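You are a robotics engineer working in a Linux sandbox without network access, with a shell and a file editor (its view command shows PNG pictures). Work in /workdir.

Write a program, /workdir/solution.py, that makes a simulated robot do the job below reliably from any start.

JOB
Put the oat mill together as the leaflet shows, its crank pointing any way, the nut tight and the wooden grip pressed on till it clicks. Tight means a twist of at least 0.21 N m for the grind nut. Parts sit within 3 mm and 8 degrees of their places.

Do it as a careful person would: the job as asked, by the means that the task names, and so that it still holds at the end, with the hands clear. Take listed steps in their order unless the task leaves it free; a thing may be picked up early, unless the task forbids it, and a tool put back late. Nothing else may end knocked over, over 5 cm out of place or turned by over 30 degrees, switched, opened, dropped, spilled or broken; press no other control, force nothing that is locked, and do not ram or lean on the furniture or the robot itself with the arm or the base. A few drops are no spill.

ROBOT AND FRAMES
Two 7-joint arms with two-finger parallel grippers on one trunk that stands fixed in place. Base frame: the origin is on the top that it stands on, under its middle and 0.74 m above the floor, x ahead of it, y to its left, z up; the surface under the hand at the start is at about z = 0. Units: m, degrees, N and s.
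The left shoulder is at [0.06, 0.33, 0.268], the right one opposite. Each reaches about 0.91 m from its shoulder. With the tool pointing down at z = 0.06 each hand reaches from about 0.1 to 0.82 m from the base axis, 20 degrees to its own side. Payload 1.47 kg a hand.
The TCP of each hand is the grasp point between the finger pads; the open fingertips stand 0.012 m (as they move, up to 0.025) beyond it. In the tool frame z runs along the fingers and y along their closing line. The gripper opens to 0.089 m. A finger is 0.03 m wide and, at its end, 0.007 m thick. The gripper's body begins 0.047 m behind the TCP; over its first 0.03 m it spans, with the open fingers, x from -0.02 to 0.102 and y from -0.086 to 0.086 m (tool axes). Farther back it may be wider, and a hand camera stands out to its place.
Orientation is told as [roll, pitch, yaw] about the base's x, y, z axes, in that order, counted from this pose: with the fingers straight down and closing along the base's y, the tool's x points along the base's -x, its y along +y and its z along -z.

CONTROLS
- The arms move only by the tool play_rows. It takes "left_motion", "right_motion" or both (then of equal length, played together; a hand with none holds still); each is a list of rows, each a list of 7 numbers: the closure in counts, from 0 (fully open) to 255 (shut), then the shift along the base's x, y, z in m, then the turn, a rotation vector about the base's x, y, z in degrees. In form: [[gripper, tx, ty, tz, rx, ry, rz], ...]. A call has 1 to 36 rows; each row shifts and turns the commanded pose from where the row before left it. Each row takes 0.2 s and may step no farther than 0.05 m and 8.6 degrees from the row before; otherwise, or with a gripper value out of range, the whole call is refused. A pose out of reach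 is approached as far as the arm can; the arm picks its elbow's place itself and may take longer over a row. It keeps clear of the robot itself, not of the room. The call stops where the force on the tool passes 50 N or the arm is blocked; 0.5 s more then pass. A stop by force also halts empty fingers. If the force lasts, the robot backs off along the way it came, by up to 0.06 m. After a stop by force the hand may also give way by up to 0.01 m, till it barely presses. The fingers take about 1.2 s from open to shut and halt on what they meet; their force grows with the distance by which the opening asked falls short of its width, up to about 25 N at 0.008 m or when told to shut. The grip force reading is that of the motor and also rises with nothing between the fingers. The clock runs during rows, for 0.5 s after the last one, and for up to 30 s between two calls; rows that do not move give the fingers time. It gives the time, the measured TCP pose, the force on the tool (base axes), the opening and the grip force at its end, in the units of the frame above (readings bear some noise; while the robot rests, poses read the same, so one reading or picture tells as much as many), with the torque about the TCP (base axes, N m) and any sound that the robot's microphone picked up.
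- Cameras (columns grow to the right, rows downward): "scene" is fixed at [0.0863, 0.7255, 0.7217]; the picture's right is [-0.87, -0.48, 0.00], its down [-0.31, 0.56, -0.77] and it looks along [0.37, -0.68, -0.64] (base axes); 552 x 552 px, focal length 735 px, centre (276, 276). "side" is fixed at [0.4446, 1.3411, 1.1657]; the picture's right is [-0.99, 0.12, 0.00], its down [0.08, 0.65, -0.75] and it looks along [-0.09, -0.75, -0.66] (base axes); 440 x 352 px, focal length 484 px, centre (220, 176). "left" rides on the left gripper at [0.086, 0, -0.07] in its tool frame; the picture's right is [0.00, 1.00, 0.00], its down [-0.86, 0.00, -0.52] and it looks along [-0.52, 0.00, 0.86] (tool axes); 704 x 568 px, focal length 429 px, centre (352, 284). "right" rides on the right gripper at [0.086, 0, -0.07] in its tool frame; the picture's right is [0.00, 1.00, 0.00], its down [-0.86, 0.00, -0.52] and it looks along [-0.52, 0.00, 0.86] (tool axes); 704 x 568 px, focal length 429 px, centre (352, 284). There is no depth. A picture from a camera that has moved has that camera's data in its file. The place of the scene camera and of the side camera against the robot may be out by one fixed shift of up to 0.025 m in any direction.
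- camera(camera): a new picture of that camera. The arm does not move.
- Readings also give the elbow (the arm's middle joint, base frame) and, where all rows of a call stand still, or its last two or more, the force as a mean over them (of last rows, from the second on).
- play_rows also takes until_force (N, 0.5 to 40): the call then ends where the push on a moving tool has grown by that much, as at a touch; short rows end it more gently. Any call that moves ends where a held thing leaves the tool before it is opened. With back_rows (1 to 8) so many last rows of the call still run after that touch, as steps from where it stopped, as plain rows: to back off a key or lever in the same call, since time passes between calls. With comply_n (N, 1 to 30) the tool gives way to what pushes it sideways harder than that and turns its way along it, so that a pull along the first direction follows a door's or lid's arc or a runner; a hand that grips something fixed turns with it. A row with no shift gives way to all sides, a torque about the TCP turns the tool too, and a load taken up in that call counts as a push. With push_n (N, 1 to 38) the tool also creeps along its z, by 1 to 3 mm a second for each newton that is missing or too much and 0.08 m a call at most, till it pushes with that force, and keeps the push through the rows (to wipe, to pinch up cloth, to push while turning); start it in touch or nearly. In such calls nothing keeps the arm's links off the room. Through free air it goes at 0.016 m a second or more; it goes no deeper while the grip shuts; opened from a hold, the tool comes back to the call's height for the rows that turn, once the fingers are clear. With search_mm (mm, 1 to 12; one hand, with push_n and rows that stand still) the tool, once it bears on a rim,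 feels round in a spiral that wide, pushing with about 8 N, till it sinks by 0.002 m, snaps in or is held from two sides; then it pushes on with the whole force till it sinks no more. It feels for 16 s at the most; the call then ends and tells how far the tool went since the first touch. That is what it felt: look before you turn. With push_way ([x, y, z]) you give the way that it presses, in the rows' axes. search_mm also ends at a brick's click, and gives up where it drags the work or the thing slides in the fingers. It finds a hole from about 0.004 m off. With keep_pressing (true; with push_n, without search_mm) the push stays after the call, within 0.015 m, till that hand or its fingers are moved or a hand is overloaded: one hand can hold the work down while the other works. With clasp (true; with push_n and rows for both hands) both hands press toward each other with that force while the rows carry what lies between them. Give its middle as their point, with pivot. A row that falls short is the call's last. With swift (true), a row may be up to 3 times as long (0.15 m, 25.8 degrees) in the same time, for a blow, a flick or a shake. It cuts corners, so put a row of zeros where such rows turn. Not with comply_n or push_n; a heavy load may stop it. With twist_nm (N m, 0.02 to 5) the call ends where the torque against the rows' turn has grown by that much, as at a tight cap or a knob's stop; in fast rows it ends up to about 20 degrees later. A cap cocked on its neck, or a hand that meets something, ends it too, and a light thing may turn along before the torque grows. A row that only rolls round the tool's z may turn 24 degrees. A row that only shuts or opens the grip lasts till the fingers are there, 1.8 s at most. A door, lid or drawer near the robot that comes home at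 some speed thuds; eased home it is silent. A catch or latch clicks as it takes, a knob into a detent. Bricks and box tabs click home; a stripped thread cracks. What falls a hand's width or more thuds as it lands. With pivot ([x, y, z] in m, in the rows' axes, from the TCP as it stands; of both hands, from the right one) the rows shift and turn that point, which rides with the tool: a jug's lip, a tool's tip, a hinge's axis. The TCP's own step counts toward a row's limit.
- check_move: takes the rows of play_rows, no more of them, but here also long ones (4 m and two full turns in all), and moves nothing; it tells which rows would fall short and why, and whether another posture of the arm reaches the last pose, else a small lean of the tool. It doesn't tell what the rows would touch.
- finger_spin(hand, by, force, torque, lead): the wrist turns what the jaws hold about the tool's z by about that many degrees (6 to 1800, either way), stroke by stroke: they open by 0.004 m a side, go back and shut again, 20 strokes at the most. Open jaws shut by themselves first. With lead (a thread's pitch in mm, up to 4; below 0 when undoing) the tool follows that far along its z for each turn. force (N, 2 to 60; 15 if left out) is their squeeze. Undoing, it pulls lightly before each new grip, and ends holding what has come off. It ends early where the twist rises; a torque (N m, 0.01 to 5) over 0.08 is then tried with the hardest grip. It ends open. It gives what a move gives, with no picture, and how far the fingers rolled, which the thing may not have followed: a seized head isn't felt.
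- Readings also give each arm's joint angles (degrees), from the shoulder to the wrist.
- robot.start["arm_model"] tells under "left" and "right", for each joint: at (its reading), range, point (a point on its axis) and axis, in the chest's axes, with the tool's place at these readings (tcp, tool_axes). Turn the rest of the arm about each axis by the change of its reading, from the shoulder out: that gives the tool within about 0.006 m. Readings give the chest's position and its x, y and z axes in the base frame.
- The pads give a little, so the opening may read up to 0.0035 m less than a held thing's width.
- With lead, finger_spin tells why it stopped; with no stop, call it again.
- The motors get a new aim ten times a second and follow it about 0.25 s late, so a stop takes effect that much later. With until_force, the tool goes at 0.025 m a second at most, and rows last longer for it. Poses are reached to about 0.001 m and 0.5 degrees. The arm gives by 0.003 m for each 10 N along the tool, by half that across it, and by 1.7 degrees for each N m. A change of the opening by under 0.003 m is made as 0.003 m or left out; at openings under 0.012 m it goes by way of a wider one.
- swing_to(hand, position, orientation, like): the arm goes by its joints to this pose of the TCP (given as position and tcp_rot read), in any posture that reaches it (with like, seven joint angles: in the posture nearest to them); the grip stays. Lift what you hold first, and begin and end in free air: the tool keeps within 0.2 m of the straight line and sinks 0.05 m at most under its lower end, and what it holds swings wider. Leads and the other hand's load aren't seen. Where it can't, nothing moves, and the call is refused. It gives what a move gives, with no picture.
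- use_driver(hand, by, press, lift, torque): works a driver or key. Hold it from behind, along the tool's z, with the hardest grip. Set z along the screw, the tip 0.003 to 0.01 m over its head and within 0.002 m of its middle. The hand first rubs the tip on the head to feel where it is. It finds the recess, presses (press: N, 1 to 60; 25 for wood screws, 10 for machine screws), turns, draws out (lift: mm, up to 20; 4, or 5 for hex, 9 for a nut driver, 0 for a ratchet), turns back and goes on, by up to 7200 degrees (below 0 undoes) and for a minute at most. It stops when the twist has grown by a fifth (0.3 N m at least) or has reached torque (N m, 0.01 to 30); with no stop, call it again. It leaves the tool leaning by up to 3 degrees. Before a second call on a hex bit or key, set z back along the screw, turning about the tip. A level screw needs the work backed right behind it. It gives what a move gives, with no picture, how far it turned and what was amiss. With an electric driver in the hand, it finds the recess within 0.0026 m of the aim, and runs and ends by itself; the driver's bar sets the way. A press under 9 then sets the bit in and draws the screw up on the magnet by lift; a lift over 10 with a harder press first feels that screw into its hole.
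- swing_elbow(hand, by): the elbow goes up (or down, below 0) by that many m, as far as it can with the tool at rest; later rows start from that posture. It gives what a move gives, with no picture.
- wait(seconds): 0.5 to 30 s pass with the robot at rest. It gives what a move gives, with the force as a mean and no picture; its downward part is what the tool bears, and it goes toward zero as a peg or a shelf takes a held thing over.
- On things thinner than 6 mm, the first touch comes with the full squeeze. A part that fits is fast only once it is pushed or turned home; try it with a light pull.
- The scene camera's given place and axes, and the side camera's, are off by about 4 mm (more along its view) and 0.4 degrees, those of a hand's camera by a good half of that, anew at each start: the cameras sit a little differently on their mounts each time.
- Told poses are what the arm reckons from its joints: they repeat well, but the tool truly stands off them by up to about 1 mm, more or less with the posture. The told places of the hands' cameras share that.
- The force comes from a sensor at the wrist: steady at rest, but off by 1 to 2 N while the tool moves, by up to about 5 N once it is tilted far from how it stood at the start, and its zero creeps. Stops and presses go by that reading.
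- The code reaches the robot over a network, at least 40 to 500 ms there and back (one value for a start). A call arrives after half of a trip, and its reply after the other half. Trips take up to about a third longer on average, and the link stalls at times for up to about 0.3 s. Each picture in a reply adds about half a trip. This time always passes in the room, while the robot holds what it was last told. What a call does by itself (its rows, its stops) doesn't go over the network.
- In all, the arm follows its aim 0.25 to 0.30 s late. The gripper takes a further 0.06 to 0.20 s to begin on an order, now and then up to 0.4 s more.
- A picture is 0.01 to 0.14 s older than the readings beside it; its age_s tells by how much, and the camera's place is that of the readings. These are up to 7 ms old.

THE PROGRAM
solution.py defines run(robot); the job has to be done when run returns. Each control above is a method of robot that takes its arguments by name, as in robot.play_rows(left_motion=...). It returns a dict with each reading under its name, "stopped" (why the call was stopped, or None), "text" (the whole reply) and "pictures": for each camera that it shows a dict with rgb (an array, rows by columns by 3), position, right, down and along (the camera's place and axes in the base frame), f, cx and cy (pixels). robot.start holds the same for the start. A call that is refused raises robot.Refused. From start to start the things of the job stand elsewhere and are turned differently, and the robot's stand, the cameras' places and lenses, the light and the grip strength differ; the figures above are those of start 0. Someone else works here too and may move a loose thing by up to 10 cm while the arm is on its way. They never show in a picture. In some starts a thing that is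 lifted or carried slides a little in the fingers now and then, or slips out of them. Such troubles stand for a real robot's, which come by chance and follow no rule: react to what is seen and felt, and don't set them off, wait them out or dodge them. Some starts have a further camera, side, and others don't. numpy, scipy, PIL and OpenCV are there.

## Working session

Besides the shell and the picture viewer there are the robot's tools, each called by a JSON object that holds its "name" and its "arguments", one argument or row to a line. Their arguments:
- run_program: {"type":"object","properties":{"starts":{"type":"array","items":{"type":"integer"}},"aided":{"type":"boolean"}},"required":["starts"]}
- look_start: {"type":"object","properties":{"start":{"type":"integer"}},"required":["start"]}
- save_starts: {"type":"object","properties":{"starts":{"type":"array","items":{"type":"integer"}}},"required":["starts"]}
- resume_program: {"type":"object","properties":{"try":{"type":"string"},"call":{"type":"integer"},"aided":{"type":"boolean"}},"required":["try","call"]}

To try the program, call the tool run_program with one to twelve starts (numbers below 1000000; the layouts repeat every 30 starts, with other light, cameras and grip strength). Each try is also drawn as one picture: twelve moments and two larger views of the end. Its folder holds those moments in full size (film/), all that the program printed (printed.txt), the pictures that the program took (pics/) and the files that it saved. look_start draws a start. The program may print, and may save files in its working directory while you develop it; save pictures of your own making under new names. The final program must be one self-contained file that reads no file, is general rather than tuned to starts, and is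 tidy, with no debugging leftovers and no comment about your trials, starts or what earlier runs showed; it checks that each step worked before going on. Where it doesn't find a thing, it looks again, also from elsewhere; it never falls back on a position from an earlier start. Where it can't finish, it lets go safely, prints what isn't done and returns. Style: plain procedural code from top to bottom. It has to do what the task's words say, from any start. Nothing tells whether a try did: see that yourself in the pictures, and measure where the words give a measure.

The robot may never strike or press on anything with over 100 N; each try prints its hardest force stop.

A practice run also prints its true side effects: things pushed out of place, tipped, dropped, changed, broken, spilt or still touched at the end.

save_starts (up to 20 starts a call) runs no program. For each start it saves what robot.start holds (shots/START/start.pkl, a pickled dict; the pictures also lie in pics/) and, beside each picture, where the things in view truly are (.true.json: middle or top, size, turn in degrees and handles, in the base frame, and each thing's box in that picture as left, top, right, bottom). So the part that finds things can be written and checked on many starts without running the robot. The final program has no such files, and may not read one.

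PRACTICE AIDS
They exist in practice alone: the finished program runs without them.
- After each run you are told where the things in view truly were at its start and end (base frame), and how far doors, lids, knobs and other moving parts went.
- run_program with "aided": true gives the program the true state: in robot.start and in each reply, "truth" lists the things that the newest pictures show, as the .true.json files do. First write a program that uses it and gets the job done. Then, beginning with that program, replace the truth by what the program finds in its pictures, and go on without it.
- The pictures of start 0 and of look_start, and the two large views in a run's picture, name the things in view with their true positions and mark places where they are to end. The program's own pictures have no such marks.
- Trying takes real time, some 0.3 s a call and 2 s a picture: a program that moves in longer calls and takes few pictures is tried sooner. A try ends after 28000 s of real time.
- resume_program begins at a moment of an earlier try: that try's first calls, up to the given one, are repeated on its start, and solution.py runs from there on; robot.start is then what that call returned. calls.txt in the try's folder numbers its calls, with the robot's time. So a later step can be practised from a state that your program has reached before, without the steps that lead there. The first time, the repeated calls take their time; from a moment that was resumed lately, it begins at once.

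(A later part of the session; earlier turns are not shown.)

View /workdir/runs/026_start2/film.png

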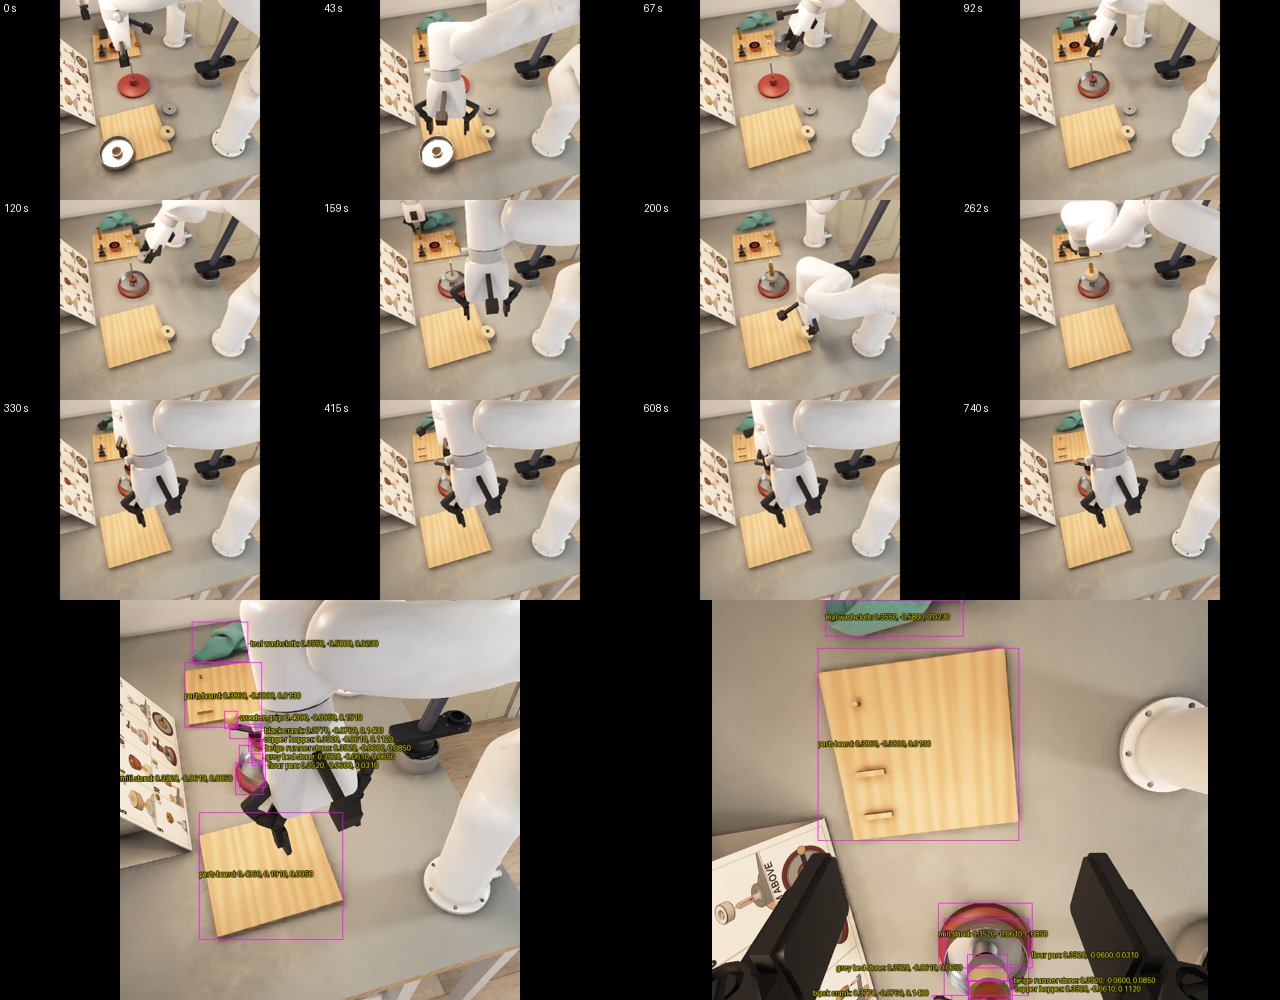

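```bash
cd /workdir && ls && cat mk.sh && wc -l src/*.py && cat src/p0_head.py src/p1_arm.py
```

```text
__pycache__
arm.py
build.sh
cal20.pkl
cl.py
col.py
dev.py
dims.py
dims2.py
dims3.py
dims4.py
e1.py
e2.py
e3.py
e4.py
e5.py
e6.py
ed.py
kin.py
lg.sh
lib.py
mk.sh
mont.py
o035_sleeve.jpg
off.py
ov_arm.py
pic.py
pics
res.sh
runs
shots
show_truth.py
show_truth2.py
solution.py
src
src_ctx3
src_run26
start0
t_a.py
t_find.py
t_hand.py
t_hold.py
v
./build.sh p0_head.py p1_arm.py p2_shapes.py p3_vision.py p4_find.py p5_handle.py p6_job.py
    84 src/p0_head.py
   364 src/p1_arm.py
   181 src/p2_shapes.py
   194 src/p3_vision.py
   305 src/p4_find.py
   641 src/p5_handle.py
   307 src/p6_job.py
    55 src/x_close.py
    28 src/x_fine.py
    17 src/x_nut.py
    25 src/x_survey.py
    25 src/x_swing.py
  2226 total
"""Puts the oat mill together: pan, bed stone, sleeve, runner stone, hopper, crank, collar, nut, grip."""
import math

import cv2
import numpy as np
from scipy.spatial.transform import Rotation
import os, pickle, time  #DBG

EX, EY, EZ = np.eye(3)
HANDS = ("left", "right")
SIDE = {"left": -1, "right": 1}
TOOL_DOWN = np.diag([-1.0, 1.0, -1.0])
CAMERA_ON_TOOL = np.array([0.086, 0.0, -0.07])
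FULL_OPENING = 0.0887


class Trouble(Exception):
    """A step did not work; the text says which."""


# ---------------------------------------------------------------- geometry

def turn(axis, degrees):
    """Rotation matrix about an axis."""
    return Rotation.from_rotvec(unit(axis) * math.radians(degrees)).as_matrix()


def unit(v):
    v = np.asarray(v, float)
    return v / np.maximum(np.linalg.norm(v, axis=-1, keepdims=True), 1e-12)


def angle_between(a, b):
    return math.degrees(math.acos(np.clip(unit(a) @ unit(b), -1, 1)))


def rotvec(R):
    return Rotation.from_matrix(R).as_rotvec()


def from_rotvec(v):
    return Rotation.from_rotvec(v).as_matrix()


def upright_to(axis):
    """The smallest rotation that takes the vertical to this axis."""
    normal = np.cross(EZ, axis)
    return turn(normal if np.linalg.norm(normal) > 1e-9 else EX, angle_between(EZ, axis))


def heading(v):
    return math.degrees(math.atan2(v[1], v[0]))


def wrap(degrees, period=360.0):
    return (degrees + period / 2) % period - period / 2


def tool_rotation(yaw, lean=0.0):
    """Fingers down; lean tips the hand about its closing line so that the camera rises."""
    return turn(EZ, yaw) @ turn(EY, lean) @ TOOL_DOWN


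def compose(a, b):
    """Pose b, given in the frame of pose a. A pose is (position, rotation)."""
    return a[0] + a[1] @ b[0], a[1] @ b[1]


def invert(a):
    return -a[1].T @ a[0], a[1].T


def shifted(pose, shift):
    return pose[0] + np.asarray(shift, float), pose[1]


def nudged(pose, step):
    return pose[0] + step[:3], from_rotvec(step[3:]) @ pose[1]


def difference(pose, reference):
    return np.concatenate([pose[0] - reference[0], rotvec(pose[1] @ reference[1].T)])


# ---------------------------------------------------------------- the arms' kinematics and clearance

def forward(model, joints):
    """Joint points, joint axes, TCP and tool rotation for each row of joint angles."""
    change = np.radians(np.atleast_2d(joints) - model["at"])
    R = np.tile(np.eye(3), (len(change), 1, 1))
    t = np.tile(model["chest"], (len(change), 1))
    points, axes = [], []
    for j, (axis, point) in enumerate(zip(model["axis"], model["point"])):
        K = np.cross(np.eye(3), axis)
        points.append(R @ point + t)
        axes.append(R @ axis)
        a = change[:, j, None, None]
        R = R @ (np.eye(3) + np.sin(a) * K + (1 - np.cos(a)) * (K @ K))
        t = points[-1] - R @ point
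    return np.stack(points, 1), np.stack(axes, 1), R @ model["tcp"] + t, R @ model["tool_axes"].T


def inverse(model, position, rotation, joints, rounds):
    """Least joint change that reaches the poses; also the miss and how far each is from a singular posture."""
    joints = np.array(joints, float)
    for _ in range(rounds):
        points, axes, tcp, R = forward(model, joints)
        miss = np.hstack([position - tcp, 0.2 * rotvec(rotation @ R.transpose(0, 2, 1))])
        J = np.concatenate([np.cross(axes, tcp[:, None] - points), 0.2 * axes], 2)
        JJ = J.transpose(0, 2, 1) @ J
        step = (J @ np.linalg.solve(JJ + 1e-4 * np.eye(6), miss[..., None]))[..., 0]
        joints += np.degrees(step * np.minimum(1, 0.6 / (np.abs(step).max(1, keepdims=True) + 1e-9)))
    return joints, np.linalg.norm(miss, axis=1), np.sqrt(np.maximum(np.linalg.eigvalsh(JJ)[:, 0], 0))


ARM_RADII = np.array([0.05] * 5 + [0.048] * 5 + [0.05, 0.05, 0.045, 0.043, 0.04, 0.036, 0.036, 0.042, 0.042, 0.04])
UPPER_ARM, WRIST = slice(0, 9), slice(14, 20)


def arm_spheres(hand, points, axes, R):
    """Centres of the spheres that cover an arm, from its foot to its wrist."""
    s = SIDE[hand]
    shoulder, elbow, wrist = points[:, 1], points[:, 3], points[:, 4]
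    upper, fore = s * axes[:, 2], s * axes[:, 4]
    at_shoulder, at_elbow, at_wrist = s * axes[:, 1], s * axes[:, 3], s * axes[:, 5]
    centres = [shoulder * [1, 1, k] for k in (0.1, 0.33, 0.55, 0.78, 1)]
    centres += [shoulder + 0.07 * at_shoulder, shoulder + 0.06 * at_shoulder + 0.08 * upper,
                shoulder + 0.14 * upper, shoulder + 0.22 * upper,
                elbow + 0.025 * at_elbow, elbow - 0.07 * at_elbow,
                wrist - 0.25 * fore - 0.07 * at_elbow, wrist - 0.22 * fore, wrist - 0.16 * fore,
                wrist - 0.11 * fore - 0.015 * at_wrist, wrist - 0.07 * fore - 0.06 * at_wrist,
                wrist - 0.06 * at_wrist, wrist,
                points[:, 6] - 0.11 * R[:, :, 2], points[:, 6] - 0.05 * R[:, :, 2]]
    return np.stack(centres, 1)


def fingertip(opening):
    """How far the fingertips stand beyond the TCP."""
    return math.sqrt(0.055 ** 2 - (opening / 2 - 0.009) ** 2) - 0.03


def hand_spheres(opening):
    """Spheres (x, y, z, radius) that cover the gripper and its camera, in the tool frame."""
    tip, half = fingertip(opening), opening / 2
    balls = [(0.094, 0, -0.085, 0.021), (0.075, 0, -0.099, 0.007), (0.062, 0, -0.107, 0.007),
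             (0.049, 0, -0.115, 0.007), (0, 0, -0.072, 0.022), (0, 0, -0.054, 0.007)]
    for s in (-1, 1):
        balls += [(x, s * (half + 0.0035), tip - z, 0.0035)
                  for x in (-0.012, -0.004, 0.004, 0.012) for z in (0.003, 0.011, 0.02, 0.03, 0.04)]
        balls += [(x, s * (half + 0.007), tip - z, 0.006) for x in (-0.005, 0.005) for z in (0.016, 0.027, 0.038)]
        balls += [(0, s * (half + 0.012), tip - 0.05, 0.014), (0, s * (half + 0.03), tip - 0.07, 0.011),
                  (0, s * max(0.048, half + 0.034), -0.07, 0.011), (0, s * 0.03, -0.075, 0.026),
                  (0, s * 0.02, -0.105, 0.033), (0, s * 0.01, -0.145, 0.042)]
        balls += [(x, s * y, -0.06, 0.012) for x in (-0.013, 0.013) for y in (0.014, 0.042)]
        balls += [(s * (0.022 + 0.0018 * k), 0, -0.052 - 0.009 * k, 0.006) for k in range(6)]
        balls += [(-0.049, s * 0.007, z, 0.012) for z in (-0.092, -0.114)]
    return np.array(balls)


def tube(centre, R, outer, height, inner=-1.0, gap=0.0):
    """A cylinder about the z of R, hollow if inner is given; gap is the distance to keep from it."""
    return {"centre": np.asarray(centre, float), "R": R, "half": np.array([outer, inner, height / 2]),
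            "round": True, "gap": gap}


def block(centre, R, size, gap=0.0):
    return {"centre": np.asarray(centre, float), "R": R, "half": np.asarray(size) / 2, "round": False, "gap": gap}


def clearance(centres, radii, solids):
    """For each set of spheres, the least distance to any of the solids."""
    least = np.full(len(centres), 1.0)
    low = centres.min((0, 1)) - 0.1
    high = centres.max((0, 1)) + 0.1
    for solid in solids:
        a, b, c = solid["half"]
        reach = np.abs(solid["R"]) @ ((a, a, c) if solid["round"] else (a, b, c))
        if np.any(solid["centre"] + reach < low) or np.any(solid["centre"] - reach > high):
            continue
        local = (centres - solid["centre"]) @ solid["R"]
        if solid["round"]:
            r = np.hypot(local[..., 0], local[..., 1])
            out = [np.maximum(r - a, b - r), np.abs(local[..., 2]) - c]
        else:
            out = [np.abs(local[..., k]) - h for k, h in enumerate((a, b, c))]
        distance = np.sqrt(sum(np.maximum(o, 0) ** 2 for o in out)) + np.minimum(np.maximum.reduce(out), 0)
        least = np.minimum(least, (distance - radii).min(1) - solid["gap"])
    return least


def sphere_gap(a, radii_a, b, radii_b):
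    squared = (a * a).sum(-1)[:, :, None] + (b * b).sum(-1)[:, None] - 2 * a @ b.transpose(0, 2, 1)
    return (np.sqrt(np.maximum(squared, 0)) - radii_a[:, None] - radii_b).min((1, 2))


def hand_clearance(positions, rotations, balls, solids):
    return clearance(balls[:, :3] @ rotations.transpose(0, 2, 1) + positions[:, None], balls[:, 3], solids)


def other_hand(hand):
    return HANDS[1 - HANDS.index(hand)]


def arm_clearance(world, hand, joints, balls, solids):
    """Least distance of the arm's links to the solids, and of arm and hand to the robot itself."""
    points, axes, tcp, R = forward(world["model"][hand], joints)
    links = arm_spheres(hand, points, axes, R)
    large = balls[balls[:, 3] > 0.01]
    far_end = np.concatenate([links[:, WRIST], large[:, :3] @ R.transpose(0, 2, 1) + tcp[:, None]], 1)
    far_radii = np.concatenate([ARM_RADII[WRIST], large[:, 3]])
    shy = np.where(np.arange(len(far_radii)) < 6, 0.033, 0.021)
    least = np.minimum(clearance(links[:, 5:], ARM_RADII[5:], solids),
                       sphere_gap(far_end, far_radii + shy, links[:, UPPER_ARM], ARM_RADII[UPPER_ARM]))
    least = np.minimum(least, sphere_gap(far_end[:, 6:], far_radii[6:], links[:, 9:14], ARM_RADII[9:14]))
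    other = other_hand(hand)
    points, axes, tcp, R = forward(world["model"][other], joints_of(world, other))
    body = hand_spheres(FULL_OPENING)
    body = body[body[:, 3] > 0.005]
    its = np.concatenate([arm_spheres(other, points, axes, R), (body[:, :3] @ R[0].T + tcp)[None]], 1)
    mine = np.concatenate([links[:, 5:14], far_end], 1)
    return np.minimum(least, sphere_gap(mine, np.concatenate([ARM_RADII[5:14], far_radii]),
                                        its, np.concatenate([ARM_RADII, body[:, 3]])) - 0.01)


def joint_strain(model, joints):
    """Zero for postures well inside the joint ranges, large near their ends."""
    low, high = model["range"].T
    room = np.minimum(joints - low, high - joints)
    comfort = np.array([40, 35, 40, 20, 40, 30, 45])
    return (np.maximum(1 - room / comfort, 0) ** 2).sum(1) * 4 + 100.0 * (room < comfort * 0.25).any(1)


def posture_seeds(world, hand, position):
    """Starting guesses that cover the elbow's and the wrist's choices."""
    azimuth = SIDE[hand] * heading(position - world["model"][hand]["point"][0])
    return np.array([[azimuth - 0.8 * swivel, -10, swivel, 135, roll, bend, 0]
                     for swivel in (-75, -35, 0, 35, 75)
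                     for roll, bend in ((0, 55), (-80, 45), (80, 45), (-110, -25), (110, -25))])


def best_postures(world, hand, routes, costs, balls, solids, count=3):
    """Ranks routes (equally long lists of tool poses) with the posture in which each should begin."""
    model, now = world["model"][hand], joints_of(world, hand)
    seeds = [np.vstack([posture_seeds(world, hand, route[0][0]), now]) for route in routes]
    which = np.repeat(np.arange(len(routes)), len(seeds[0]))
    positions = np.array([[p for p, _ in route] for route in routes])
    rotations = np.array([[R for _, R in route] for route in routes])
    joints = np.vstack(seeds)
    facing = forward(model, joints)[3].transpose(0, 2, 1) @ rotations[which, 0]
    joints[:, 6] += SIDE[hand] * np.degrees(np.arctan2(facing[:, 1, 0], facing[:, 0, 0]))
    first = joints = wrap(inverse(model, positions[which, 0], rotations[which, 0], joints, 22)[0])
    total = np.asarray(costs, float)[which] + np.abs(first - now) @ np.array([2, 2, 2, 1, 2, 1, 1]) / 900
    total += 1.0 * (first[:, 5] < 0)
    for barred in world["barred"][hand]:
        total += 6.0 * (np.abs(first - barred).max(1) < 25)
    worst = np.zeros(len(which))
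    for k in range(positions.shape[1]):
        before = joints
        joints, miss, manipulability = inverse(model, positions[which, k], rotations[which, k], joints, 5)
        room = arm_clearance(world, hand, joints, balls, solids)
        strain = joint_strain(model, joints) + (np.maximum(1 - room / 0.04, 0) * 1.5) ** 2
        strain += np.maximum(0.05 - manipulability, 0) * 50 + (joints[:, 2] / 120) ** 2 * 0.4
        strain += 100.0 * ((miss > 0.001) | (room < 0.004) | (np.abs(joints - before).max(1) > 45))
        worst = np.maximum(worst, strain)
        keep = worst < 50
        which, first, joints, total, worst = which[keep], first[keep], joints[keep], total[keep], worst[keep]
        if not len(which):
            return []
    ranked = []
    for k in np.argsort(total + worst):
        if all(which[k] != index or np.abs(first[k] - q).max() > 40 for _, index, q in ranked):
            ranked.append((total[k] + worst[k], which[k], first[k]))
            if len(ranked) == count:
                break
    return ranked


def joint_path(world, hand, goal, balls, solids):
    """Postures that lead to the goal with room all along the way, or None."""
    model, start = world["model"][hand], joints_of(world, hand)

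    def room_along(*stops):
        joints = np.vstack([np.linspace(a, b, 3 + int(np.abs(b - a).max() / 5)) for a, b in zip(stops, stops[1:])])
        _, _, tcp, R = forward(model, joints)
        room = np.minimum(hand_clearance(tcp, R, balls, solids), arm_clearance(world, hand, joints, balls, solids))
        from_ends = np.minimum(np.abs(joints - start).max(1), np.abs(joints - goal).max(1))
        wanted = np.minimum(0.022, min(room[0], room[-1]) - 0.002 + from_ends * 0.0006)
        return (room - wanted).min() >= 0

    if room_along(start, goal):
        return [goal]
    rng = np.random.default_rng(0)
    low, high = model["range"].T
    for spread in (8, 16, 28, 45):
        for _ in range(30):
            offset = rng.normal(0, spread, 7)
            share = rng.uniform(0, 0.5, 7)
            stops = [np.clip(start + (goal - start) * s + offset, low + 8, high - 8) for s in (share, 1 - share)]
            if room_along(start, *stops, goal):
                return stops + [goal]
    return None


# ---------------------------------------------------------------- moving

def joints_of(world, hand):
    return np.array(world["reading"][hand + "_joint angles"], float)


def tool_pose(world, hand):
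    reading = world["reading"]
    R = Rotation.from_euler("xyz", reading[hand + "_tcp_rot"], degrees=True).as_matrix() @ TOOL_DOWN
    return np.array(reading[hand + "_position"], float), R


def force_on(world, hand):
    return np.array(world["reading"][hand + "_force"], float)


def opening_of(world, hand):
    return world["reading"][hand + "_grip_width"]


def play(robot, world, hand, rows, **options):
    """Plays rows and keeps track of the pose that the arm is told to hold; tells why they stopped, if they did."""
    stop, aim = None, world["aim"][hand]
    while rows and not stop:
        reply = robot.play_rows(**{hand + "_motion": rows[:36]}, **options)
        take_reply(world, reply)
        raw(world, rows[0], len(rows), options)  #DBG
        start, stop, tool = aim[0], reply["stopped"], tool_pose(world, hand)
        for row in rows[:36]:
            aim = nudged(aim, np.array([*row[1:4], *np.radians(row[4:])]))
        if stop:
            way = unit(aim[0] - start)
            aim = start + way * (way @ (tool[0] - start)), aim[1]
        off = difference(aim, tool)
        if "push_n" in options or np.linalg.norm(off[:3]) > 0.003 or np.linalg.norm(off[3:]) > 0.02:
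            aim = tool
        world["aim"][hand], rows = aim, rows[36:]
    return stop


def take_reply(world, reply):
    world["reading"] = reply
    world["heard"] += str(reply.get("heard") or "")


def move(robot, world, hand, pose, step=0.025, **options):
    """A straight move of the tool."""
    change = difference(pose, world["aim"][hand])
    shift, spin = change[:3], np.degrees(change[3:])
    count = max(1, math.ceil(np.linalg.norm(shift) / step), math.ceil(np.linalg.norm(spin) / 7))
    row = [world["closure"][hand], *map(float, shift / count), *map(float, spin / count)]
    stop = play(robot, world, hand, [row] * count, **options)
    log("    move miss", (difference(tool_pose(world, hand), pose) * (1000, 1000, 1000, 57, 57, 57)).round(1), stop and stop[:90])  #DBG
    short = difference(tool_pose(world, hand), pose)
    return stop or ("fell short" if np.linalg.norm(short[:3]) > 0.003 or np.linalg.norm(short[3:]) > 0.035 else None)


def swing_step(robot, world, hand, joints):
    """One swing to a posture, in halves if it is refused as a whole; tells whether it arrived."""
    _, _, tcp, R = forward(world["model"][hand], joints)
    angles = Rotation.from_matrix(R[0] @ TOOL_DOWN).as_euler("xyz", degrees=True)
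    try:
        take_reply(world, robot.swing_to(hand=hand, position=tcp[0].tolist(), orientation=angles.tolist(),
                                         like=joints.tolist()))
    except robot.Refused:
        now = joints_of(world, hand)
        log("swing refused", now.round(), joints.round())  #DBG
        return np.abs(joints - now).max() > 12 and swing_step(robot, world, hand, (now + joints) / 2) and \
            np.abs(joints - joints_of(world, hand)).max() < 0.8 * np.abs(joints - now).max() and \
            swing_step(robot, world, hand, joints)
    arrived = np.linalg.norm(tool_pose(world, hand)[0] - tcp[0]) < 0.002
    world["aim"][hand] = (tcp[0], R[0]) if arrived else tool_pose(world, hand)
    raw(world, "swing", (difference(tool_pose(world, hand), (tcp[0], R[0])) * 1000).round(1))  #DBG
    if world["reading"]["stopped"] or np.abs(joints_of(world, hand) - joints).max() > 20: log("swing off", world["reading"]["stopped"], joints, joints_of(world, hand))  #DBG
    return not world["reading"]["stopped"] and np.abs(joints_of(world, hand) - joints).max() < 20


def swing(robot, world, hand, path):
    """Follows a list of postures in short swings; tells whether it arrived. A goal that the arm shuns is noted."""
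    world["parked"].discard(hand)
    for goal in path:
        start = joints_of(world, hand)
        count = math.ceil(np.max(np.abs(goal - start) / (40, 40, 40, 40, 55, 55, 100)))
        for joints in np.linspace(start, goal, count + 1)[1:]:
            if not swing_step(robot, world, hand, joints):
                world["barred"][hand] += [path[-1]] * (not world["reading"]["stopped"])
                return False
    return True


def plan(world, hand, routes, costs, balls, solids):
    """The best route that the arm can reach and follow, as (cost, index, postures that lead to it), or None."""
    order, ranked = np.argsort(costs), []
    for batch in np.split(order[:330], (30, 90, 190)):
        if len(batch) and not (len(ranked) > 2 and ranked[0][0] < costs[batch[0]] + 1.0):
            found = best_postures(world, hand, [routes[k] for k in batch], np.asarray(costs)[batch], balls, solids, 4)
            ranked = sorted(ranked + [(cost, batch[k], posture) for cost, k, posture in found], key=lambda r: r[0])
    for cost, index, posture in ranked[:6]:
        path = joint_path(world, hand, posture, balls, solids)
        log("  posture", hand, round(cost, 2), round(costs[index], 2), posture.round(), "path", path and len(path))  #DBG
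        if path:
            return cost, index, path
    return None


def closure_for(opening):
    return int(np.clip(round(255 * (1 - opening / FULL_OPENING)), 0, 255))


def set_fingers(robot, world, hand, opening):
    world["closure"][hand] = closure_for(opening)
    play(robot, world, hand, [[world["closure"][hand], 0, 0, 0, 0, 0, 0]])
    log("    fingers", opening, world["closure"][hand], opening_of(world, hand))  #DBG


def set_opening(robot, world, hand, opening):
    if world["closure"][hand] != closure_for(opening):
        set_fingers(robot, world, hand, opening)


def new_world(robot):
    models = {}
    for hand in HANDS:
        told = robot.start["arm_model"][hand]
        model = {key: np.array(told[key], float) for key in ("at", "range", "point", "axis", "tcp", "tool_axes")}
        model["axis"] = unit(model["axis"])
        model["chest"] = np.array(robot.start["chest position"], float)
        models[hand] = model
    world = {"model": models, "reading": robot.start, "heard": "", "closure": {hand: 0 for hand in HANDS},
             "mount": {hand: (np.zeros(3), np.eye(3)) for hand in HANDS}, "boards": [], "poses": {}, "mill": ["stand"],
             "false leads": {}, "last seen": {}, "fast": set(), "evidence": [], "parked": set(), "held": None,
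             "barred": {hand: [] for hand in HANDS}}
    world["aim"] = {hand: tool_pose(world, hand) for hand in HANDS}
    return world


def log(*a):  #DBG
    np.set_printoptions(precision=4, suppress=True, linewidth=200)  #DBG
    print(*a, file=open("log.txt", "a"))  #DBG


def raw(world, *a):  #DBG
    print("-----", *a, "\n" + world["reading"]["text"][:1500], file=open("raw.txt", "a"))  #DBG
```

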